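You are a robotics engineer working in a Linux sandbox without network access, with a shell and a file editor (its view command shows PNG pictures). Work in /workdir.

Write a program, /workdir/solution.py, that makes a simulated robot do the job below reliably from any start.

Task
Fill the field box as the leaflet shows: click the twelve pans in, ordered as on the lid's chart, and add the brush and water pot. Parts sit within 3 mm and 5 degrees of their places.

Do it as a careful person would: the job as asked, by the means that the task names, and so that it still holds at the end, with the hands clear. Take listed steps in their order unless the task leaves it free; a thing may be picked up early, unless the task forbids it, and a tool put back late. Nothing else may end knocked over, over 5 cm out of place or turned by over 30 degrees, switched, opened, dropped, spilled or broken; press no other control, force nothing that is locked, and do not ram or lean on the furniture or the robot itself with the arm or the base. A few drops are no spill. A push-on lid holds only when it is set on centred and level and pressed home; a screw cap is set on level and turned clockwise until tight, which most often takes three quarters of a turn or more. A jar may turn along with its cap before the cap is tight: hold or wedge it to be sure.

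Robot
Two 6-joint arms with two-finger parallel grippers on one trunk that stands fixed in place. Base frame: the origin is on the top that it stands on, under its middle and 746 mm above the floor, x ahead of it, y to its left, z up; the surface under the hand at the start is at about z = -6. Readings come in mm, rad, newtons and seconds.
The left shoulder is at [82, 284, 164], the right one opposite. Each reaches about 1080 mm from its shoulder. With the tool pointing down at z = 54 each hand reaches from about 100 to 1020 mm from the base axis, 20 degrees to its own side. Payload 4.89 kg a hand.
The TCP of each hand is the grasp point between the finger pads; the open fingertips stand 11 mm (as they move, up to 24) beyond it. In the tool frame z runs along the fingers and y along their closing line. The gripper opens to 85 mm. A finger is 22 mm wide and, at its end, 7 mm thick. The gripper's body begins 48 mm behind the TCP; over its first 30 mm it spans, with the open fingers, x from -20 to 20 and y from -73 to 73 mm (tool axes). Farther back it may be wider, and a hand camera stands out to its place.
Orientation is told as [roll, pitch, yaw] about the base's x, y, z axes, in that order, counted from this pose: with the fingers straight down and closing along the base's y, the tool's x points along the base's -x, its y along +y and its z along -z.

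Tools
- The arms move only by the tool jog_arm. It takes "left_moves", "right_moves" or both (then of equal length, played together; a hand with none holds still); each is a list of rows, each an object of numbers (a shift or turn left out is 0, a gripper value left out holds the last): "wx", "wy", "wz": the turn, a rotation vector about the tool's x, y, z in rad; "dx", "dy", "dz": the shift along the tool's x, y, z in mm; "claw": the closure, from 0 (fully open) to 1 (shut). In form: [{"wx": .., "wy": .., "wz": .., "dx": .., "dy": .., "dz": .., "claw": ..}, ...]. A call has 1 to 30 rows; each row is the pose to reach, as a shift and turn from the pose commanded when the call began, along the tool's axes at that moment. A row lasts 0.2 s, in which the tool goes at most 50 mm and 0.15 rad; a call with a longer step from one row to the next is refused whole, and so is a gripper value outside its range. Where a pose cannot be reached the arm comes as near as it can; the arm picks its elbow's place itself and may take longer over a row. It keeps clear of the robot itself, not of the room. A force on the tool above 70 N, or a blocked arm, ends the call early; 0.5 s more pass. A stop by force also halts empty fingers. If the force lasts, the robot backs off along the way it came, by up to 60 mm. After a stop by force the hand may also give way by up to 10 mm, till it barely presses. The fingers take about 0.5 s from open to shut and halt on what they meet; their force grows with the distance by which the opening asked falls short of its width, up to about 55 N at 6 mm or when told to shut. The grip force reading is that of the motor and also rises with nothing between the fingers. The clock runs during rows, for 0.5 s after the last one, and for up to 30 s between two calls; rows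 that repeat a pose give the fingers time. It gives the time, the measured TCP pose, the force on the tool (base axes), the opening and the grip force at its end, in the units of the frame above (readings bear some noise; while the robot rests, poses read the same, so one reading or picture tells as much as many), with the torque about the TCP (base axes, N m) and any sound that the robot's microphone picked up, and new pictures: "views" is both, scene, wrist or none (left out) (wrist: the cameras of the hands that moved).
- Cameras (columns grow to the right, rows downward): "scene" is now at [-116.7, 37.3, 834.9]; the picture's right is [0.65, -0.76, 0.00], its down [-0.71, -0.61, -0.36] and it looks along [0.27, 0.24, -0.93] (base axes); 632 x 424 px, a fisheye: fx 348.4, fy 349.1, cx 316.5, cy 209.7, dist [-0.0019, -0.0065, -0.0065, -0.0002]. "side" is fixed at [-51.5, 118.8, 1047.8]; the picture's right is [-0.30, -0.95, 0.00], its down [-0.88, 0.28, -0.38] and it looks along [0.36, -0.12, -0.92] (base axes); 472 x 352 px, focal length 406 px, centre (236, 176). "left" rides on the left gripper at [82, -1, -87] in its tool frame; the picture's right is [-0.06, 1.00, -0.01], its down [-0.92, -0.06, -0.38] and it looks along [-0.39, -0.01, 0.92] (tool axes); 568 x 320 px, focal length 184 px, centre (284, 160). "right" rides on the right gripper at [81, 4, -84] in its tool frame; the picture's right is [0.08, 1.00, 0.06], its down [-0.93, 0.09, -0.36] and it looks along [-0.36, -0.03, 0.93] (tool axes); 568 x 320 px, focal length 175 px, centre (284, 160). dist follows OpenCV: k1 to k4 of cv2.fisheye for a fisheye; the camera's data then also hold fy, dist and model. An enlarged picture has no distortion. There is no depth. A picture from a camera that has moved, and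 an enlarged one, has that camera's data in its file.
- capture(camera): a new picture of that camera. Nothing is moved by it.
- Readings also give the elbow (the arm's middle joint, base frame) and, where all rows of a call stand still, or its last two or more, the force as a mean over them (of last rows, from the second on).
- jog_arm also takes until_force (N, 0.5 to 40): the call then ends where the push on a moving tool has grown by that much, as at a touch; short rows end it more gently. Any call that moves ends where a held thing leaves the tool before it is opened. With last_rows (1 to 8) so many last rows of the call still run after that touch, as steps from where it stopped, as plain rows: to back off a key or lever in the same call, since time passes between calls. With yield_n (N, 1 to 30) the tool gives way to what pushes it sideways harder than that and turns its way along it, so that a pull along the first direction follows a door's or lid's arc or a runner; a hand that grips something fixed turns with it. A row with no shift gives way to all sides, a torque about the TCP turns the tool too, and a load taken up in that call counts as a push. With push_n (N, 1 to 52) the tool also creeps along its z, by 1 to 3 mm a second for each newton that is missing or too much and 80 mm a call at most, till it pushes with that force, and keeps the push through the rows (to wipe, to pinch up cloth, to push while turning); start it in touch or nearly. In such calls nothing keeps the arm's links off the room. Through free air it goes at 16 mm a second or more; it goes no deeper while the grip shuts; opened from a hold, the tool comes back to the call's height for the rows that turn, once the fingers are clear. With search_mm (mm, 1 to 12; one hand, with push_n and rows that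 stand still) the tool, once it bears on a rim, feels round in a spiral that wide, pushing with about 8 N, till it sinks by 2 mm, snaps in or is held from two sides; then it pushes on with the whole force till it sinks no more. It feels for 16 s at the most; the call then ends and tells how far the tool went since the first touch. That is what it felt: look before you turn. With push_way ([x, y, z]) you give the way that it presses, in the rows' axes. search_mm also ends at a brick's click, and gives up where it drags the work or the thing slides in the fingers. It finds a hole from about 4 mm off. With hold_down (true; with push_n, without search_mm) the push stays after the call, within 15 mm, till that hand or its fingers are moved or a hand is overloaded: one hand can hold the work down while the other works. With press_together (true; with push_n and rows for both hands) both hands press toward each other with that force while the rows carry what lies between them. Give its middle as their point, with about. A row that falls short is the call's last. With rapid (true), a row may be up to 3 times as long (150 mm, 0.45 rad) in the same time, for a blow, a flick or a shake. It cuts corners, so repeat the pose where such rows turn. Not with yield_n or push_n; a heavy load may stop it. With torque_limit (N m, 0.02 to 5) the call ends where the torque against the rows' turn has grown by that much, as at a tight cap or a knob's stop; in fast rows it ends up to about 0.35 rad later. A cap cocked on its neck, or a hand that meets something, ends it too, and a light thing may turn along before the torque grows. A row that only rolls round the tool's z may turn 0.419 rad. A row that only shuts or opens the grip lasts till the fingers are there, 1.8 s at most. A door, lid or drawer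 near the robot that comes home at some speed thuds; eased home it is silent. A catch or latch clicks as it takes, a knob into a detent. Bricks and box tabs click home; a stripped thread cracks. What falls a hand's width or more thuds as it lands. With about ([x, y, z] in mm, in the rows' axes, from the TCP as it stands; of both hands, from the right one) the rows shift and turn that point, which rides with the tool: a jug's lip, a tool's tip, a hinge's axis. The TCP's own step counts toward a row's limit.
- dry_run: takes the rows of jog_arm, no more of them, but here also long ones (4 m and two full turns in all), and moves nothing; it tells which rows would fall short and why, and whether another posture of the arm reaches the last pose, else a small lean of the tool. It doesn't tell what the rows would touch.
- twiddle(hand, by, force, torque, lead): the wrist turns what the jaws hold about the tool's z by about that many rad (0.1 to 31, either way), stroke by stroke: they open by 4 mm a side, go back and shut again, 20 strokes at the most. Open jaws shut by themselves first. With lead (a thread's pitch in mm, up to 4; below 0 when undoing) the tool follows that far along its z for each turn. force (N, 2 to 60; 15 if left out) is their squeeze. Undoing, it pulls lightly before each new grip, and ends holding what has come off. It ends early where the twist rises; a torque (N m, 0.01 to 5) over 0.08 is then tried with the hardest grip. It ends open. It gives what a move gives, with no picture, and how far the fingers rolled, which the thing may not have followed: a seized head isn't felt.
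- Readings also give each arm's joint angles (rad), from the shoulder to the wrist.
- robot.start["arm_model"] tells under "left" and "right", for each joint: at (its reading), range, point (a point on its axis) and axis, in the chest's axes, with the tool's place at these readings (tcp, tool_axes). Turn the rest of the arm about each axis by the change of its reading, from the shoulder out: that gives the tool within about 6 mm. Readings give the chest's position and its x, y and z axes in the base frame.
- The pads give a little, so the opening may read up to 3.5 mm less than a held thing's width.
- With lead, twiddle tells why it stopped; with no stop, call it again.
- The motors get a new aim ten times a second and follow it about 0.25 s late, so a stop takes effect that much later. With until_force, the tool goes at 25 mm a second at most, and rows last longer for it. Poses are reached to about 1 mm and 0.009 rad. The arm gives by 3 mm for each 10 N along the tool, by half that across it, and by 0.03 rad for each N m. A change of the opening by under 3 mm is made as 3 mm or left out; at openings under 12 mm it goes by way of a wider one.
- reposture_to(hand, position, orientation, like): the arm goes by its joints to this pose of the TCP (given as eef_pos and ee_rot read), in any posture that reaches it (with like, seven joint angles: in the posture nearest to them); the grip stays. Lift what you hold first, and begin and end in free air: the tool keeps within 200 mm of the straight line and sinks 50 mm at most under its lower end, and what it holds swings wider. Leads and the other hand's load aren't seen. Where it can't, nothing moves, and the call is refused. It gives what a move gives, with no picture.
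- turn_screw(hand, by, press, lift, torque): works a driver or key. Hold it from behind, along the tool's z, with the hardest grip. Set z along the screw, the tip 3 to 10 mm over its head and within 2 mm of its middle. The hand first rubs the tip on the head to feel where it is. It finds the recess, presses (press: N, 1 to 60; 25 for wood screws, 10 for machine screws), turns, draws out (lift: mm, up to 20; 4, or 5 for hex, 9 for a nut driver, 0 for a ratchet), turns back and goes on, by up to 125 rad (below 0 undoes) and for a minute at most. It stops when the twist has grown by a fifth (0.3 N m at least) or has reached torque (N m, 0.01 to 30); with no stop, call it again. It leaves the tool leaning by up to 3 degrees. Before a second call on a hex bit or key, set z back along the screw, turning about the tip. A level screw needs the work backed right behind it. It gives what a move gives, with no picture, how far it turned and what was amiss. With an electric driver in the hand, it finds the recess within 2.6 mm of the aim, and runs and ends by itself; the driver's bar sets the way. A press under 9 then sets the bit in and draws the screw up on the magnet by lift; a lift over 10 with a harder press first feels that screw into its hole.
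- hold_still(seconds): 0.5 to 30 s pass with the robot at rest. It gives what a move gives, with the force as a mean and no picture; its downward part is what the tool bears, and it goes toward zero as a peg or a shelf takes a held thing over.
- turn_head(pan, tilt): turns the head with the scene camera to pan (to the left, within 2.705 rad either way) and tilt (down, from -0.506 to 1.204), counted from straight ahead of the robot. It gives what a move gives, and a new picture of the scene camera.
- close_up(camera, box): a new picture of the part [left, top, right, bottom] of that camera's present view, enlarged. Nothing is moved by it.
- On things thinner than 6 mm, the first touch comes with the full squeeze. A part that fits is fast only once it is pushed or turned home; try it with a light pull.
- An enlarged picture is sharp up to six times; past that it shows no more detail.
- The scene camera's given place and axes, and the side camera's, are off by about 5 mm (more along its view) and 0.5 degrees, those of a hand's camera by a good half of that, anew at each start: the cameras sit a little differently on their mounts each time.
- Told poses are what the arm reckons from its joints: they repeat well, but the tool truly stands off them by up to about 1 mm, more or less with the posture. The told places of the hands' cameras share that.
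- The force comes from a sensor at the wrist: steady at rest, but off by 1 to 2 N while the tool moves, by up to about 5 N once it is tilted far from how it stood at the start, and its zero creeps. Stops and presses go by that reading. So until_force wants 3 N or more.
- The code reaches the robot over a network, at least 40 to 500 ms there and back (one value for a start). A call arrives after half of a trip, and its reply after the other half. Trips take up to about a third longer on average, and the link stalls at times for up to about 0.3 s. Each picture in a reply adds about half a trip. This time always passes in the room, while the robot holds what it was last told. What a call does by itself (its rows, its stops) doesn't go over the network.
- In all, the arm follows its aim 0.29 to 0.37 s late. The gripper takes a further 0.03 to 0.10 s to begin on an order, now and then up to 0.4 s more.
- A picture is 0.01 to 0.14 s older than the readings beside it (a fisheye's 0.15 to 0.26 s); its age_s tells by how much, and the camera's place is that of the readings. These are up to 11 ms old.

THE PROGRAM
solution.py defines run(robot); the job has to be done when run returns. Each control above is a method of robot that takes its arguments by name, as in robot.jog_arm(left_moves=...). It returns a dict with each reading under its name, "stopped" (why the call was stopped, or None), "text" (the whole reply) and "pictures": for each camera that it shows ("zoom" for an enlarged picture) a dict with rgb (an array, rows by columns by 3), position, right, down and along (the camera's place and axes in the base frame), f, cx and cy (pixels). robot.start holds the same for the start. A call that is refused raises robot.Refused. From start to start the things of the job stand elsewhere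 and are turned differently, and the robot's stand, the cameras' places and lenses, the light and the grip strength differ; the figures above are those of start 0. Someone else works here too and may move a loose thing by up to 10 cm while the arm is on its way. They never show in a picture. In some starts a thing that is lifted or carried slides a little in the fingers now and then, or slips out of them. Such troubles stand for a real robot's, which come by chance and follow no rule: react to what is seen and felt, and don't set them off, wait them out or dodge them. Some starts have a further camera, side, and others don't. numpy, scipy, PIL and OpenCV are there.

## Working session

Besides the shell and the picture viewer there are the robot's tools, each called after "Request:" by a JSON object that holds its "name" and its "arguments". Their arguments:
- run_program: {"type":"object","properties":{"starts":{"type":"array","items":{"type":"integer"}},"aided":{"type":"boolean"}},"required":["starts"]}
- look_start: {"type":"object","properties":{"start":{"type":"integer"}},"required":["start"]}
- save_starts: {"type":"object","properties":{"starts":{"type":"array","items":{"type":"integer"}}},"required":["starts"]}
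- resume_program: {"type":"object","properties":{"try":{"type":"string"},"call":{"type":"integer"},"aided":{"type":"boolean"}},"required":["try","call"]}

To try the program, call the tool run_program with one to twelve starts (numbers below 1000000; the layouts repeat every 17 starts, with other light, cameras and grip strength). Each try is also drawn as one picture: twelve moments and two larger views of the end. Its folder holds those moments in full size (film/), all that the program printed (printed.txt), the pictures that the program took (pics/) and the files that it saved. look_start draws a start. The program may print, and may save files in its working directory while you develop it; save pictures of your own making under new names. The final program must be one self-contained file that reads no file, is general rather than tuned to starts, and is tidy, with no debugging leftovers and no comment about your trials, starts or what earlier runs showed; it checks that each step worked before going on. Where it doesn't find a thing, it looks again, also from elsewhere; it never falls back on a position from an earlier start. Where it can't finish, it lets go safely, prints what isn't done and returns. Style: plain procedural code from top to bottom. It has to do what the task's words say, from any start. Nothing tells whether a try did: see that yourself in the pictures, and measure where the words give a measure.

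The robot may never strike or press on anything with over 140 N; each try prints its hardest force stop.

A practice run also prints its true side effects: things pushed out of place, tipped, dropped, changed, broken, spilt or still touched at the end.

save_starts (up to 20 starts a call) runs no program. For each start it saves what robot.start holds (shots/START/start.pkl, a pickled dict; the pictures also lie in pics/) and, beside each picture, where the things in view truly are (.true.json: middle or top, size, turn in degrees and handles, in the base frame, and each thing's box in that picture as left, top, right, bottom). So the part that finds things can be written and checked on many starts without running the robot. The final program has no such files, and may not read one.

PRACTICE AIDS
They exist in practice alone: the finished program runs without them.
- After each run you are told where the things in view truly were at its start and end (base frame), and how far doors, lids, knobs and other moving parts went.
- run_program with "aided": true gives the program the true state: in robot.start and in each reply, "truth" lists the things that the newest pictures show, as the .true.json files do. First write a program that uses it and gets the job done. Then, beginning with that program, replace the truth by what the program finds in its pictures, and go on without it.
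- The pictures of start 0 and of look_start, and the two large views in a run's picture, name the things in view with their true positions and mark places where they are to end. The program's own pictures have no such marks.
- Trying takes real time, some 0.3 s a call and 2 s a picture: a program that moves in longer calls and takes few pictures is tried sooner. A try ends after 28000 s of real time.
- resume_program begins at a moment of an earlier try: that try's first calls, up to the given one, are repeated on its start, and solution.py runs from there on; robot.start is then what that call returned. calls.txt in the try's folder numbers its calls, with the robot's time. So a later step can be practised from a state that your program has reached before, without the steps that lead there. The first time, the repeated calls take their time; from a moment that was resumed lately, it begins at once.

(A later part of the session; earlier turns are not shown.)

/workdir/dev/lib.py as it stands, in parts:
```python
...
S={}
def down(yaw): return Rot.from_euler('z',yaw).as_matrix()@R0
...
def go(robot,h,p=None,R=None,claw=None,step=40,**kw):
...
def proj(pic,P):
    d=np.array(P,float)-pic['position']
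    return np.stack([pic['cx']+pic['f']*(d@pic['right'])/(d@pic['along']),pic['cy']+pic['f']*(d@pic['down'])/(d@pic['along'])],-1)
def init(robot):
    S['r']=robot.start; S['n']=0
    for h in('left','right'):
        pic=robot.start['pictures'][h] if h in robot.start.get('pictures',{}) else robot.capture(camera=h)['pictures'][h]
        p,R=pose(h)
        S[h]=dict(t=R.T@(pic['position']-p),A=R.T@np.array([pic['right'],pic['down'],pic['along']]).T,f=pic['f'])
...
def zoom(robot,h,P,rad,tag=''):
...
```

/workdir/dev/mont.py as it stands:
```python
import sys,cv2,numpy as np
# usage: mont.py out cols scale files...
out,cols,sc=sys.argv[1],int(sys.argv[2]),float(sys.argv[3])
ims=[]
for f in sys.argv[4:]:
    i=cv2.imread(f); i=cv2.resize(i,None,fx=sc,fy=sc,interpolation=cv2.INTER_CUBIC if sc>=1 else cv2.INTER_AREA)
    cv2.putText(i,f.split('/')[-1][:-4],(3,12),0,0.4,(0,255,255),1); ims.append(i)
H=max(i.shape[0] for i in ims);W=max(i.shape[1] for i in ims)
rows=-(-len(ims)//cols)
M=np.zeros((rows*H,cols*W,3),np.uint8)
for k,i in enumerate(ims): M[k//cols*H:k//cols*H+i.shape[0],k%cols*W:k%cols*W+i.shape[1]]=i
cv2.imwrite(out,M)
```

```bash
cd /workdir/runs/004_start0; ls . pics; sed -e "s/{'stopped.*//" -e 's/left hand would fall short//' -e 's/reaches the last pose from here//' -e 's/rad about the base axes//' -e "s/the arm would meet the robot's//" -e "s/\['stopped.*//" printed.txt | cut -c1-220
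```

```text
.:
calls.txt
film
film.png
pics
printed.txt
solution.py
z00.pkl
z01.pkl
z02.pkl
z03.pkl
z04.pkl
z05.pkl
z06.pkl
z07.pkl
z08.pkl
z09.pkl
z10.pkl
z11.pkl
z12.pkl
z13.pkl
z14.pkl
z15.pkl

pics:
000_left.json
000_left.png
000_right.json
000_right.png
000_scene.json
000_scene.png
000_side.json
000_side.png
006_zoom.json
006_zoom.png
007_zoom.json
007_zoom.png
009_zoom.json
009_zoom.png
012_zoom.json
012_zoom.png
013_zoom.json
013_zoom.png
015_zoom.json
015_zoom.png
019_zoom.json
019_zoom.png
020_zoom.json
020_zoom.png
021_zoom.json
021_zoom.png
025_zoom.json
025_zoom.png
026_zoom.json
026_zoom.png
027_zoom.json
027_zoom.png
031_zoom.json
031_zoom.png
032_zoom.json
032_zoom.png
033_zoom.json
033_zoom.png
037_left.json
037_left.png
040_zoom.json
040_zoom.png
041_zoom.json
041_zoom.png
042_scene.json
042_scene.png
right to [ 420. -430.  280.] at [419.8, -429.6, 280.4] [0.005, -0.002, -0.002] F [0.1, -0.2, 0.5] w 85.2 0.0 t 3.0 None
left to [330. 200. 250.] at [329.4, 200.3, 250.0] [0.002, -0.002, 0.0] F [0.1, 0.1, 0.6] w 85.2 0.2 t 5.5 None
left to [344.2  80.3 120. ] at [344.5, 79.9, 120.1] [0.004, 0.002, -0.176] F [0.2, 0.7, 0.7] w 85.2 0.1 t 7.8 None
[344.5, 80.1, 120.1] [0.0, 0.0, -0.176]
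zoom 0 [104.   0. 466. 296.] 200.0 284.0 173.6 [ 0.30104895 -0.02239883  0.3       ] 
zoom 1 [226.  56. 344. 174.] 504.1 284.0 284.4 [ 0.30104895 -0.02239883  0.3       ] 
zoom 2 [288.  83. 346. 141.] 1017.0 107.4 430.3 [ 0.30104895 -0.02239883  0.3       ] 
left to [344.2  80.3  50. ] at [343.9, 79.6, 50.2] [0.0, 0.002, -0.176] F [0.8, -0.2, 0.3] w 85.2 0.0 t 13.1 None
[343.7, 79.8, 50.0] [0.0, 0.0, -0.176]
zoom 3 [ 22.   0. 552. 320.] 184.3 284.0 160.0 [0.10104895 0.07760117 0.5       ] 
zoom 4 [201.  45. 373. 217.] 342.9 279.3 215.8 [0.10104895 0.07760117 0.5       ] 
zoom 5 [291.  84. 377. 169.] 693.9 97.6 289.9 [0.10104895 0.07760117 0.5       ] 
left to [286.3  39.8  80. ] at [286.9, 39.9, 79.8] [0.002, 0.002, -1.74] F [0.8, 0.1, 0.5] w 85.2 0.1 t 20.5 None
[287.0, 40.0, 79.8] [0.0, 0.0, -1.738]
zoom 6 [ 64.   0. 506. 320.] 184.3 284.0 160.0 [-0.00235941 -0.21155245  0.1       ] 
zoom 7 [213.  51. 357. 195.] 409.6 281.8 244.4 [-0.00235941 -0.21155245  0.1       ] 
zoom 8 [243.  42. 320. 119.] 766.0 294.4 494.5 [-0.00235941 -0.21155245  0.1       ] 
left to [245.8  80.3  80. ] at [245.9, 80.8, 80.5] [0.0, -0.002, -2.974] F [1.0, -0.1, -0.1] w 85.2 0.1 t 27.2 None
[245.9, 80.5, 80.2] [0.0, -0.004, -2.974]
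zoom 9 [ 64.   0. 506. 320.] 184.3 284.0 160.0 [-0.21548048 -0.14732485 -0.06810488] 
zoom 10 [213.  50. 357. 194.] 409.6 281.8 244.4 [-0.21548048 -0.14732485 -0.06810488] 
zoom 11 [210.  76. 283. 149.] 819.2 452.9 373.3 [-0.21548048 -0.14732485 -0.06810488] 
left to [303.7 138.2  80. ] at [267.3, 101.0, 80.1] [-0.002, -0.002, 2.59] F [0.3, 0.5, -0.2] w 85.2 0.1 t 33.5 None
[267.4, 101.1, 80.2] [-0.002, -0.002, 2.59]
zoom 12 [ 71.   0. 494. 320.] 184.3 284.0 160.0 [0.18464287 0.16746282 0.1627479 ] 
zoom 13 [214.  75. 351. 212.] 430.6 288.7 198.5 [0.18464287 0.16746282 0.1627479 ] 
zoom 14 [218. 127. 283. 192.] 893.7 451.3 164.8 [0.18464287 0.16746282 0.1627479 ] 
left to [250. 100. 200.] at [266.5, 100.6, 80.2] [-0.002, -0.002, 2.582] F [0.6, 0.5, 0.4] w 85.2 0.0 t 38.6 None
left to [150. 100. 200.] at [149.4, 100.1, 200.3] [0.003, 0.005, -2.963] F [0.5, 0.2, 0.1] w 85.2 0.1 t 42.7 None
zoom 15 [250. 142. 404. 296.] 383.0 195.7 39.5 [ 0.19065197 -0.27844694  0.07468833] 
[45, 98, 10] -170 : row 4 (row 4:  body; short by 5.0 mm and 0.0 rad; no clear posture ; it does with the tool turned by [-0.157, -0.209, 0.0] ) 
[45, 98, 10] -135 every row is in reach 
[45, 98, 10] -90 every row is in reach 
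[45, 98, 10] -45 : row 4 (row 4:  body; short by 12.0 mm and 0.0 rad; no clear posture ; it does with the tool turned by [-0.192, 0.192, 0.0] ) 
[45, 98, 10] 0 : row 4 (row 4:  body; short by 11.0 mm and 0.0 rad; no clear posture ; it does with the tool turned by [-0.192, 0.192, 0.0] ) 
[45, 98, 10] 45 every row is in reach 
[45, 98, 10] 90 every row is in reach 
[45, 98, 10] 135 : row 2, 3, 4 (row 2: joint 6 at its end (1 is at the shoulder); short by 2.0 mm and 0.175 rad; no clear posture ; it does with the tool turned by [-0.262, 0.0, 0.0] ) 
[59, 82, 10] -170 every row is in reach 
[59, 82, 10] -135 every row is in reach 
[59, 82, 10] -90 every row is in reach 
[59, 82, 10] -45 : row 4 (row 4:  body; short by 57.0 mm and 0.0 rad; no clear posture ) 
[59, 82, 10] 0 : row 4 (row 4:  body; short by 6.0 mm and 0.0 rad; no clear posture ; it does with the tool turned by [-0.262, 0.0, 0.0] ) 
[59, 82, 10] 45 : row 4 (row 4:  body; short by 84.0 mm and 0.0 rad; no clear posture ; it does with the tool turned by [-0.262, 0.0, 0.0] ) 
[59, 82, 10] 90 every row is in reach 
[59, 82, 10] 135 : row 2, 3, 4 (row 2: joint 6 at its end (1 is at the shoulder); short by 2.0 mm and 0.175 rad; no clear posture ) 
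[62, 62, 10] -170 every row is in reach 
[62, 62, 10] -135 every row is in reach 
[62, 62, 10] -90 : row 4 (row 4:  body; short by 49.0 mm and 0.0 rad; no clear posture ; it does with the tool turned by [0.0, 0.262, 0.0] ) 
[62, 62, 10] -45 : row 4 (row 4:  body; short by 86.0 mm and 0.0 rad; no clear posture ) 
[62, 62, 10] 0 : row 4 (row 4:  body; short by 51.0 mm and 0.0 rad; no clear posture ; it does with the tool turned by [-0.192, 0.192, 0.0] ) 
[62, 62, 10] 45 : row 3, 4 (row 3:  body; short by 6.0 mm and 0.0 rad; no clear posture ; it does with the tool turned by [-0.192, 0.192, 0.0] ) 
[62, 62, 10] 90 : row 4 (row 4:  body; short by 49.0 mm and 0.0 rad; no clear posture ; it does with the tool turned by [-0.192, -0.192, 0.0] ) 
[62, 62, 10] 135 : row 2, 3, 4 (row 2: joint 6 at its end (1 is at the shoulder); short by 2.0 mm and 0.175 rad; no clear posture ) 
[42, 159, 10] -170 every row is in reach 
[42, 159, 10] -135 every row is in reach 
[42, 159, 10] -90 every row is in reach 
[42, 159, 10] -45 every row is in reach 
[42, 159, 10] 0 every row is in reach 
[42, 159, 10] 45 every row is in reach 
[42, 159, 10] 90 every row is in reach 
[42, 159, 10] 135 : row 2, 3, 4 (row 2: joint 6 at its end (1 is at the shoulder); short by 2.0 mm and 0.175 rad; another posture of the arm reaches the last pose) 
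[104, -62, 10] -170 every row is in reach 
[104, -62, 10] -135 : row 4 (row 4:  body; short by 8.0 mm and 0.0 rad; no clear posture ; it does with the tool turned by [0.192, 0.192, 0.0] ) 
[104, -62, 10] -90 every row is in reach 
[104, -62, 10] -45 every row is in reach 
[104, -62, 10] 0 every row is in reach 
[104, -62, 10] 45 : row 4 (row 4:  body; short by 8.0 mm and 0.0 rad; no clear posture ; it does with the tool turned by [0.0, 0.262, 0.0] ) 
[104, -62, 10] 90 every row is in reach 
[104, -62, 10] 135 : row 2, 3, 4 (row 2: joint 6 at its end (1 is at the shoulder); short by 2.0 mm and 0.175 rad; another posture of the arm reaches the last pose) 
[116, 12, 10] -170 every row is in reach 
[116, 12, 10] -135 every row is in reach 
[116, 12, 10] -90 : row 4 (row 4:  body; short by 11.0 mm and 0.0 rad; no clear posture ; it does with the tool turned by [0.0, 0.262, 0.0] ) 
[116, 12, 10] -45 every row is in reach 
[116, 12, 10] 0 : row 4 (row 4:  body; short by 3.0 mm and 0.0 rad; no clear posture ; it does with the tool turned by [-0.262, 0.0, 0.0] ) 
[116, 12, 10] 45 every row is in reach 
[116, 12, 10] 90 : row 4 (row 4:  body; short by 11.0 mm and 0.0 rad; no clear posture ; it does with the tool turned by [-0.192, 0.192, 0.0] ) 
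[116, 12, 10] 135 : row 2, 3, 4 (row 2: joint 6 at its end (1 is at the shoulder); short by 2.0 mm and 0.175 rad; another posture of the arm reaches the last pose) 
[188, 319, 10] -170 : row 3, 4 (row 3:  body; short by 40.0 mm and 0.0 rad; no clear posture ; it does with the tool turned by [0.262, 0.052, 0.0] ) 
[188, 319, 10] -135 : row 3, 4 (row 3:  body; short by 68.0 mm and 0.0 rad; no clear posture ; it does with the tool turned by [0.367, 0.367, 0.0] ) 
[188, 319, 10] -90 : row 3, 4 (row 3:  body; short by 80.0 mm and 0.0 rad; no clear posture ; it does with the tool turned by [0.262, 0.0, 0.0] ) 
[188, 319, 10] -45 : row 3, 4 (row 3:  body; short by 49.0 mm and 0.0 rad; no clear posture ; it does with the tool turned by [0.262, 0.0, 0.0] ) 
[188, 319, 10] 0 : row 3, 4 (row 3:  body; short by 65.0 mm and 0.0 rad; no clear posture ; it does with the tool turned by [0.367, 0.367, 0.0] ) 
[188, 319, 10] 45 : row 3, 4 (row 3:  body; short by 68.0 mm and 0.0 rad; no clear posture ; it does with the tool turned by [0.0, 0.524, 0.0] ) 
[188, 319, 10] 90 : row 3, 4 (row 3:  body; short by 80.0 mm and 0.0 rad; no clear posture ; it does with the tool turned by [0.262, 0.0, 0.0] ) 
[188, 319, 10] 135 : row 2, 3, 4 (row 2: joint 6 at its end (1 is at the shoulder); short by 2.0 mm and 0.175 rad; no clear posture ; it does with the tool turned by [0.262, 0.0, 0.0] ) 
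[226, 433, 10] -170 : row 3, 4 (row 3: joint 6 at its end (1 is at the shoulder); short by 141.0 mm and 0.0 rad; no clear posture ; it does with the tool turned by [0.262, 0.052, 0.0] ) 
[226, 433, 10] -135 : row 3, 4 (row 3:  body; short by 148.0 mm and 0.0 rad; no clear posture ; it does with the tool turned by [0.192, 0.192, 0.0] ) 
[226, 433, 10] -90 : row 3, 4 (row 3:  body; short by 185.0 mm and 0.0 rad; no clear posture ; it does with the tool turned by [0.0, 0.524, 0.0] ) 
[226, 433, 10] -45 : row 3, 4 (row 3:  body; short by 156.0 mm and 0.0 rad; no clear posture ; it does with the tool turned by [0.192, 0.192, 0.0] ) 
[226, 433, 10] 0 : row 3, 4 (row 3:  body; short by 149.0 mm and 0.0 rad; no clear posture ; it does with the tool turned by [0.192, 0.192, 0.0] ) 
[226, 433, 10] 45 : row 3, 4 (row 3:  body; short by 148.0 mm and 0.0 rad; no clear posture ; it does with the tool turned by [0.0, 0.524, 0.0] ) 
[226, 433, 10] 90 : row 3, 4 (row 3:  body; short by 185.0 mm and 0.0 rad; no clear posture ; it does with the tool turned by [-0.367, 0.367, 0.0] ) 
[226, 433, 10] 135 : row 2, 3, 4 (row 2: joint 6 at its end (1 is at the shoulder); short by 2.0 mm and 0.175 rad; no clear posture ; it does with the tool turned by [0.192, 0.192, 0.0] ) 
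```

```bash
cd /workdir; P=runs/004_start0/pics; python3 dev/mont.py dev/a.png 3 1.1 $P/037_left.png $P/04[01]_zoom.png $P/042_scene.png $P/0{13,15,20,21,26,27,32,33}_zoom.png
```

```text
(no output)
```

View /workdir/dev/a.png

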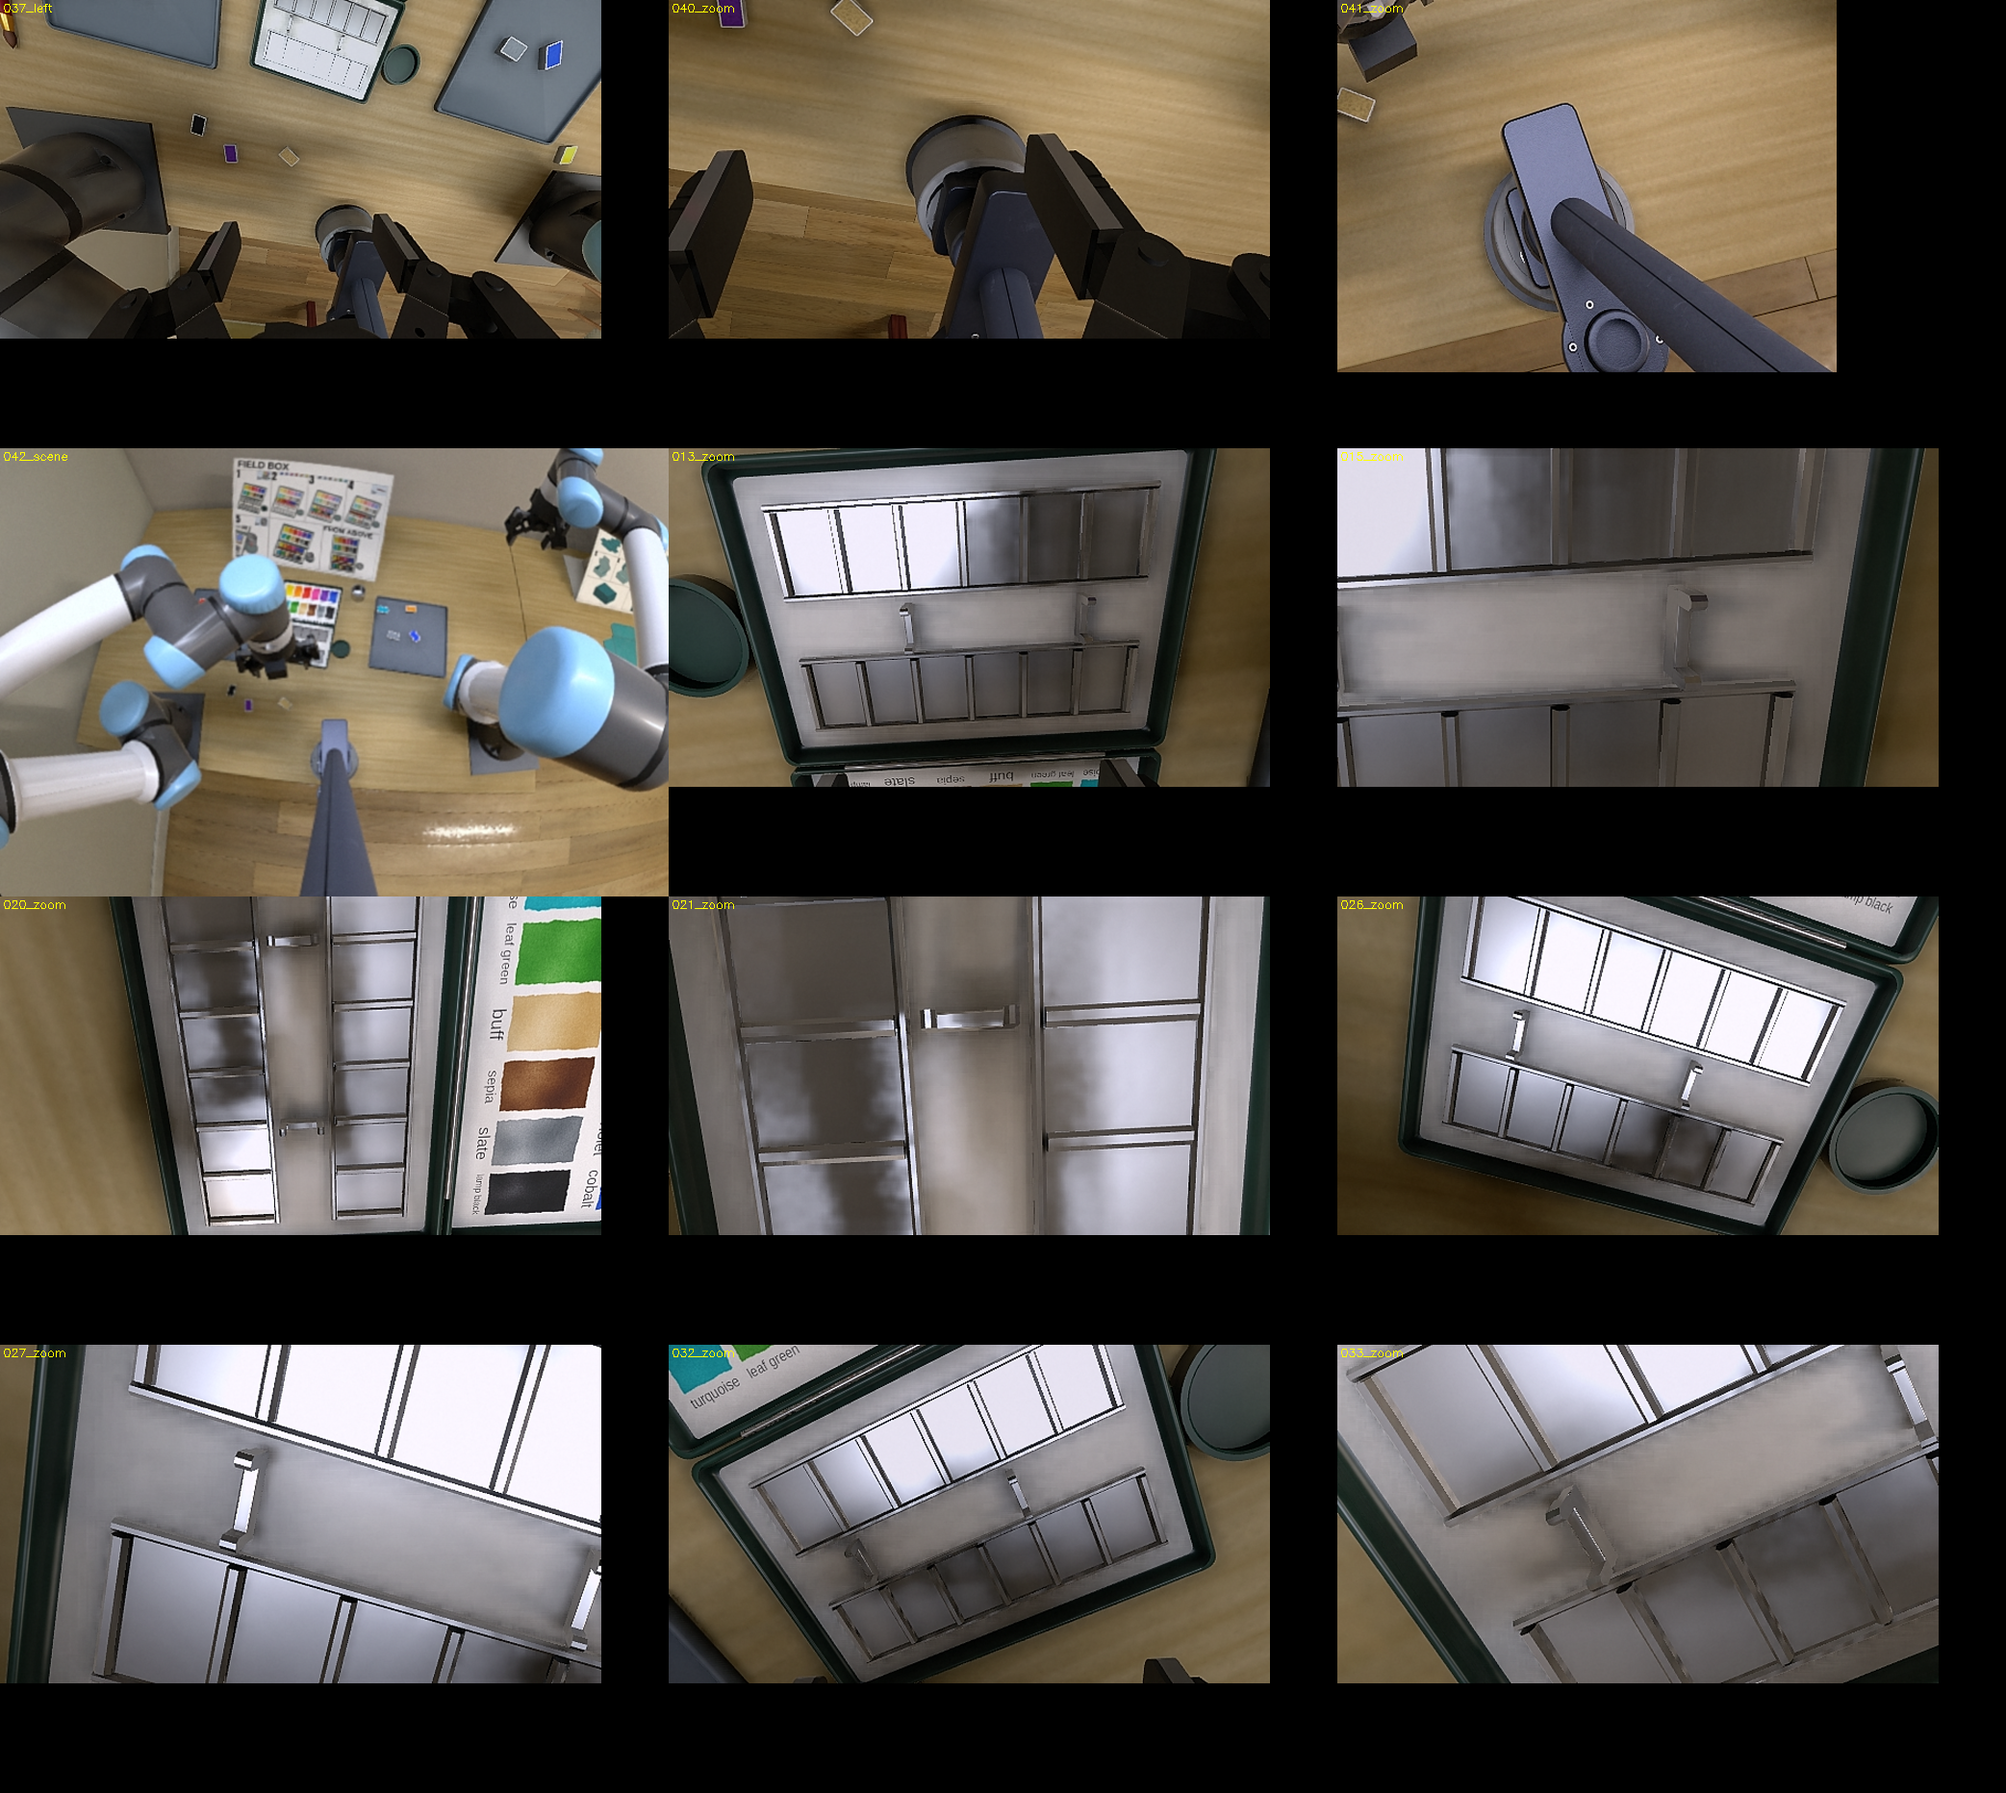

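```bash
cd /workdir; cat > dev/ortho.py <<'E'
import pickle,numpy as np,cv2,sys
sys.path.insert(0,'dev')
from lib import proj
def ortho(pic,C,yaw,z,xr,yr,res):
    xs=np.arange(xr[0],xr[1],res); ys=np.arange(yr[1],yr[0],-res)
    X,Y=np.meshgrid(xs,ys); c,s=np.cos(yaw),np.sin(yaw)
    P=np.stack([C[0]+c*X-s*Y,C[1]+s*X+c*Y,np.full_like(X,z)],-1)
    u=(proj(pic,P)-0.5).astype(np.float32)
    return cv2.remap(pic['rgb'][...,::-1],u[...,0],u[...,1],cv2.INTER_CUBIC)
if __name__=='__main__':
    out=[]
    for k in (0,1,6,10):
        pic=pickle.load(open(f'runs/004_start0/z{k:02d}.pkl','rb'))
        o=ortho(pic,[295,89],np.radians(-100),-2.,(-100,140),(-70,190),0.3)
        for x in range(-100,140,20):
            cv2.line(o,(int((x+100)/.3),0),(int((x+100)/.3),12),(0,255,255)); cv2.putText(o,str(x),(int((x+100)/.3),24),0,0.4,(0,255,255))
        for y in range(-60,190,20):
            cv2.line(o,(0,int((190-y)/.3)),(12,int((190-y)/.3)),(0,255,255)); cv2.putText(o,str(y),(14,int((190-y)/.3)),0,0.4,(0,255,255))
        out.append(o)
    cv2.imwrite('dev/a.png',np.vstack([np.hstack(out[:2]),np.hstack(out[2:])]))
E
python3 dev/ortho.py
```

```text
(no output)
```

View /workdir/dev/a.png

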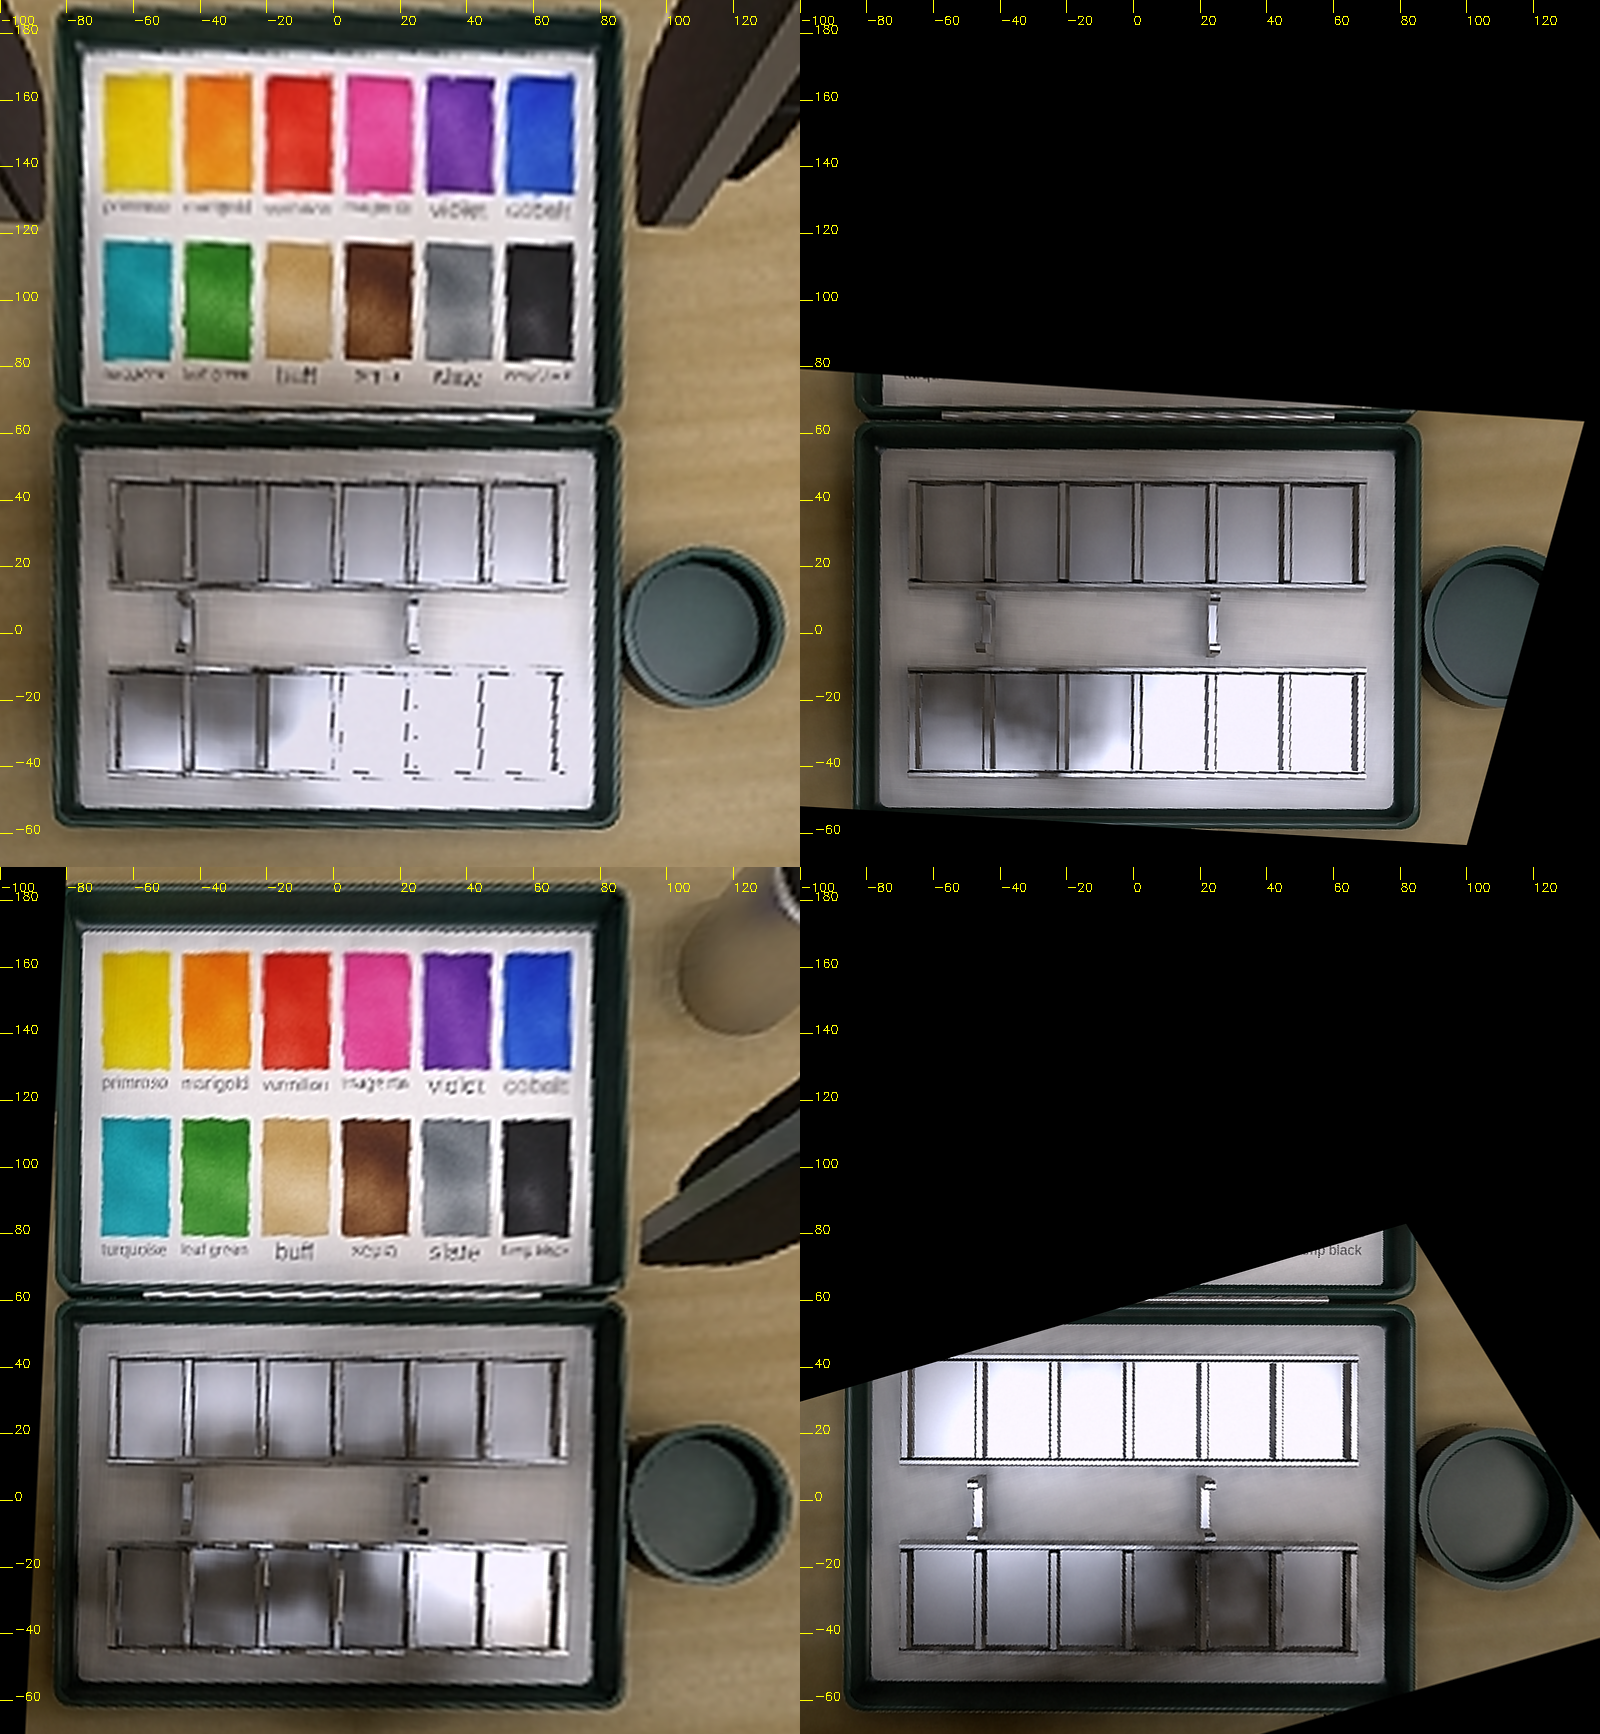

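```bash
cd /workdir; cat > dev/fit0.py <<'E'
import pickle,numpy as np,cv2,sys
sys.path.insert(0,'dev')
from scipy.optimize import least_squares
from scipy.spatial.transform import Rotation as Rot
from lib import proj
from ortho import ortho
def corr(pic,d):
    A=np.array([pic['right'],pic['down'],pic['along']]).T
    B=A@Rot.from_rotvec(d[3:]).as_matrix()
    return dict(pic,position=pic['position']+A@d[:3],right=B[:,0],down=B[:,1],along=B[:,2])
def toworld(b,P):
    return b[:3]+b[4]*Rot.from_euler('z',b[3]).apply(P)
def rect(a,b,n=40,m=4):
    t=np.linspace(-1,1,n);P=[];N=[]
    for sg in(1,-1):
        P+=[np.c_[t*(a-m),t*0+sg*b,t*0],np.c_[t*0+sg*a,t*(b-m),t*0]];N+=[np.tile([0,sg,0],(n,1)),np.tile([sg,0,0],(n,1))]
    return np.vstack(P),np.vstack(N).astype(float)
def edges(pic,P,N,rng):
    g=cv2.GaussianBlur(pic['rgb'].astype(np.float32).mean(2),(0,0),0.8)
    t=np.linspace(-rng,rng,81)
    U=proj(pic,P[:,None]+t[None,:,None]*N[:,None])
    v=cv2.remap(g,(U[...,0]-.5).astype(np.float32),(U[...,1]-.5).astype(np.float32),cv2.INTER_CUBIC,borderValue=np.nan)
    out=[];ok=[]
    for i in range(len(P)):
        w=v[i]
        if not np.isfinite(w).all(): ok.append(False); out.append(U[i,40]); continue
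        hi=np.median(w[:12]); lo=np.percentile(w,12); mid=(hi+lo)/2
        k=np.argmax(w<mid); good=k>0 and lo<0.45*hi and hi>50
        f=(w[k-1]-mid)/(w[k-1]-w[k]+1e-9)
        out.append(U[i,k-1]*(1-f)+U[i,k]*f); ok.append(good)
    return np.array(out),np.array(ok)
def back(pic,U,z):
    d=pic['along']+((U[:,0]-pic['cx'])/pic['f'])[:,None]*pic['right']+((U[:,1]-pic['cy'])/pic['f'])[:,None]*pic['down']
    return pic['position']+d*((z-pic['position'][2])/d[:,2])[:,None]
def fit(pics,b):
    x=np.r_[b,np.zeros(6),57.]
    for rng in(5,3,2,2):
        obs=[]
        for p in pics:
            P,N=rect(82,x[11]); U,ok=edges(corr(p,x[5:11]),toworld(x,P),Rot.from_euler('z',x[3]).apply(N),rng); obs.append((U,ok))
        def res(x,split=False):
            r=[]
            for p,(U,ok) in zip(pics,obs):
                P,N=rect(82,x[11]); W=toworld(x,P)
                r.append((((back(corr(p,x[5:11]),U,W[:,2])-W)*Rot.from_euler('z',x[3]).apply(N)).sum(1))[ok])
            if split: return r
            return np.concatenate(r+[x[5:8]/2*.1,x[8:11]/0.004*.1])
        x=least_squares(res,x,loss='cauchy',f_scale=0.2,x_scale='jac').x
        print(np.round(x,4))
    for r,(U,ok) in zip(res(x,True),obs):
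        idx=np.arange(160)[ok]//40
        print([ (int((idx==k).sum()),round(float(np.median(r[idx==k])),2)) if (idx==k).any() else None for k in range(4)],np.round(np.median(abs(r)),3))
    return x
if __name__=='__main__':
    pics=[pickle.load(open(f'runs/004_start0/z{k:02d}.pkl','rb')) for k in range(15)]
    x=fit([p for k,p in enumerate(pics) if k%3<2],[295,89,-2,np.radians(-100),0.94])
    pickle.dump(x,open('dev/x0.pkl','wb'))
    out=[]
    for k in (1,4,7,10):
        o=ortho(corr(pics[k],x[5:11]),x[:2],x[3],x[2],np.array((-95,145))*x[4],np.array((-70,70))*x[4],0.25*x[4])
        for X in range(-90,140,10):
            cv2.line(o,((X+95)*4,0),((X+95)*4,12),(0,255,255)); cv2.putText(o,str(X),((X+95)*4,24),0,0.35,(0,255,255))
        for y in range(-60,70,10):
            cv2.line(o,(0,(70-y)*4),(12,(70-y)*4),(0,255,255)); cv2.putText(o,str(y),(14,(70-y)*4),0,0.35,(0,255,255))
        out.append(o)
    cv2.imwrite('dev/a.png',np.vstack([np.hstack(out[:2]),np.hstack(out[2:])]))
E
python3 dev/fit0.py
```

```text
[ 2.95693e+02  8.93451e+01  2.25161e+01 -1.74750e+00  9.49700e-01
  2.09130e+00  9.23910e+00 -2.45301e+01  1.30000e-03 -1.00000e-03
 -2.30000e-03  5.71259e+01]
[ 2.957079e+02  8.934770e+01  2.510360e+01 -1.746000e+00  9.497000e-01
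  2.092900e+00  1.025920e+01 -2.684410e+01  1.500000e-03 -4.000000e-04
 -3.700000e-03  5.712520e+01]
[ 2.957142e+02  8.931570e+01  3.019440e+01 -1.748000e+00  9.494000e-01
  2.279000e+00  1.222080e+01 -3.156170e+01  1.500000e-03 -1.500000e-03
 -1.800000e-03  5.715030e+01]
[ 2.957157e+02  8.930890e+01  3.111080e+01 -1.748500e+00  9.494000e-01
  2.330800e+00  1.257310e+01 -3.241310e+01  1.400000e-03 -1.800000e-03
 -1.300000e-03  5.715470e+01]
[(40, 0.04), (40, -0.01), (40, 0.05), (40, 0.05)] 0.049
[(40, -0.04), (40, -0.07), (33, -0.04), (40, -0.06)] 0.059
[(40, 0.11), (40, 0.07), (40, 0.08), (40, 0.11)] 0.084
[(40, -0.01), (40, -0.05), (30, 0.02), (40, 0.01)] 0.049
[(40, -0.01), (40, 0.12), (40, -0.02), (39, -0.15)] 0.094
[(35, -0.11), None, (35, -0.11), None] 0.11
[(40, -0.09), (40, -0.07), (40, 0.05), (40, 0.08)] 0.075
[(23, -0.19), (40, -0.14), (33, -0.01), (34, -0.11)] 0.126
[(40, 0.16), (40, 0.13), (40, 0.0), (38, 0.06)] 0.119
[(25, 0.08), (31, 0.0), (29, -0.12), (27, -0.13)] 0.079
```

View /workdir/dev/a.png

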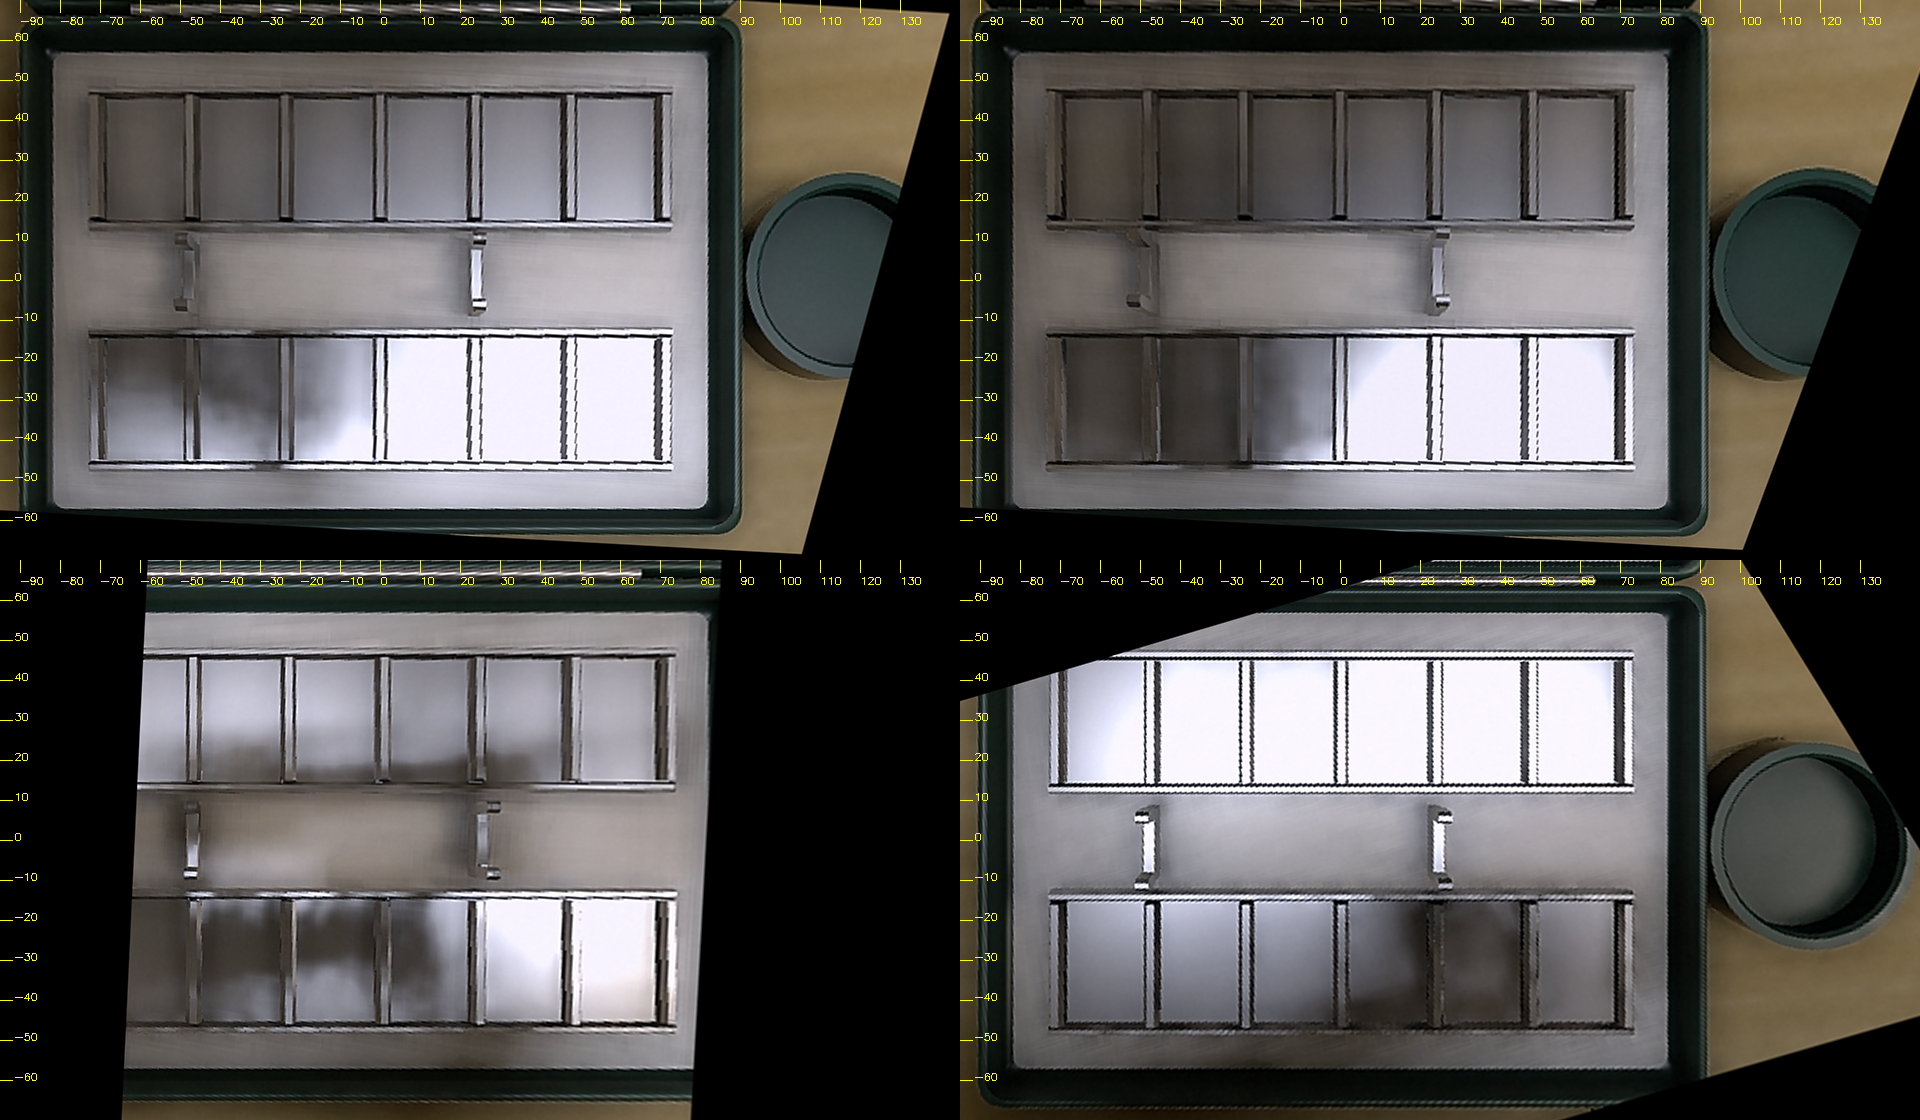

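```bash
cd /workdir && cat dev/lib.py > solution.py; cat >> solution.py <<'E'
def step(robot,h,rows,**kw):
    r=S['r']=robot.jog_arm(**{h+'_moves':rows},**kw)
    print('  ',rows[-1],kw,r[h+'_eef_pos'],r[h+'_ee_rot'],'F',r[h+'_wrist_force'],'w',r[h+'_width'],r[h+'_grasp_force'],'t',r['time'],r['stopped'],{k:v for k,v in r.items() if k not in robot.start and 'allow' not in k})
    return r
def run(robot):
    init(robot); h='left'
    go(robot,'right',[420,-430,280])
    go(robot,h,[330,250,200])
    for P,yaw in(([323,309,10],50-180),([134,117,4],-39),([311,-149,10],-16),([418,480,4],144-180)):
        go(robot,h,[330,200,120],down(np.radians(yaw)))
        go(robot,h,[P[0],P[1],120])
        go(robot,h,[P[0],P[1],60],claw=0.4); S['r']=robot.hold_still(seconds=0.5)
        zoom(robot,h,P,45); zoom(robot,h,P,22)
    go(robot,h,[305,467,100],down(np.radians(-8))); S['r']=robot.hold_still(seconds=0.5)
    zoom(robot,h,[305,467,0],85)
    go(robot,h,[305,430,100],down(np.radians(-98))); S['r']=robot.hold_still(seconds=0.5)
    zoom(robot,h,[305,467,0],55)
    go(robot,h,[380,250,120],down(0))
    go(robot,h,[436,-62,90],down(0),claw=0); S['r']=robot.hold_still(seconds=0.5)
    zoom(robot,h,[436,-62,15],35)
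    go(robot,h,[200,-60,90],down(0))
    for claw in(1,0.65,0.5,0):
        go(robot,h,[200,-60,30],down(0),claw=claw)
        step(robot,h,[dict(dz=1.*k) for k in range(1,31)],until_force=4)
        for k in range(6): step(robot,h,[dict(dz=-0.5)]*3)
    go(robot,h,[200,-60,40],down(0))
    for d in(.2,.2,.2,.2,-.2,-.2,-.2,-.2,-.2): step(robot,h,[dict(dx=d)]*2)
    for d in(.004,.004,.004,-.004,-.004,-.004): step(robot,h,[dict(wz=d)]*2)
    for c in(.2,.4,.5,.6,.7,.8,.85,.9,1,.9,.85,.8,.7,.6): step(robot,h,[dict(claw=c)])
E
```

```text
(no output)
```

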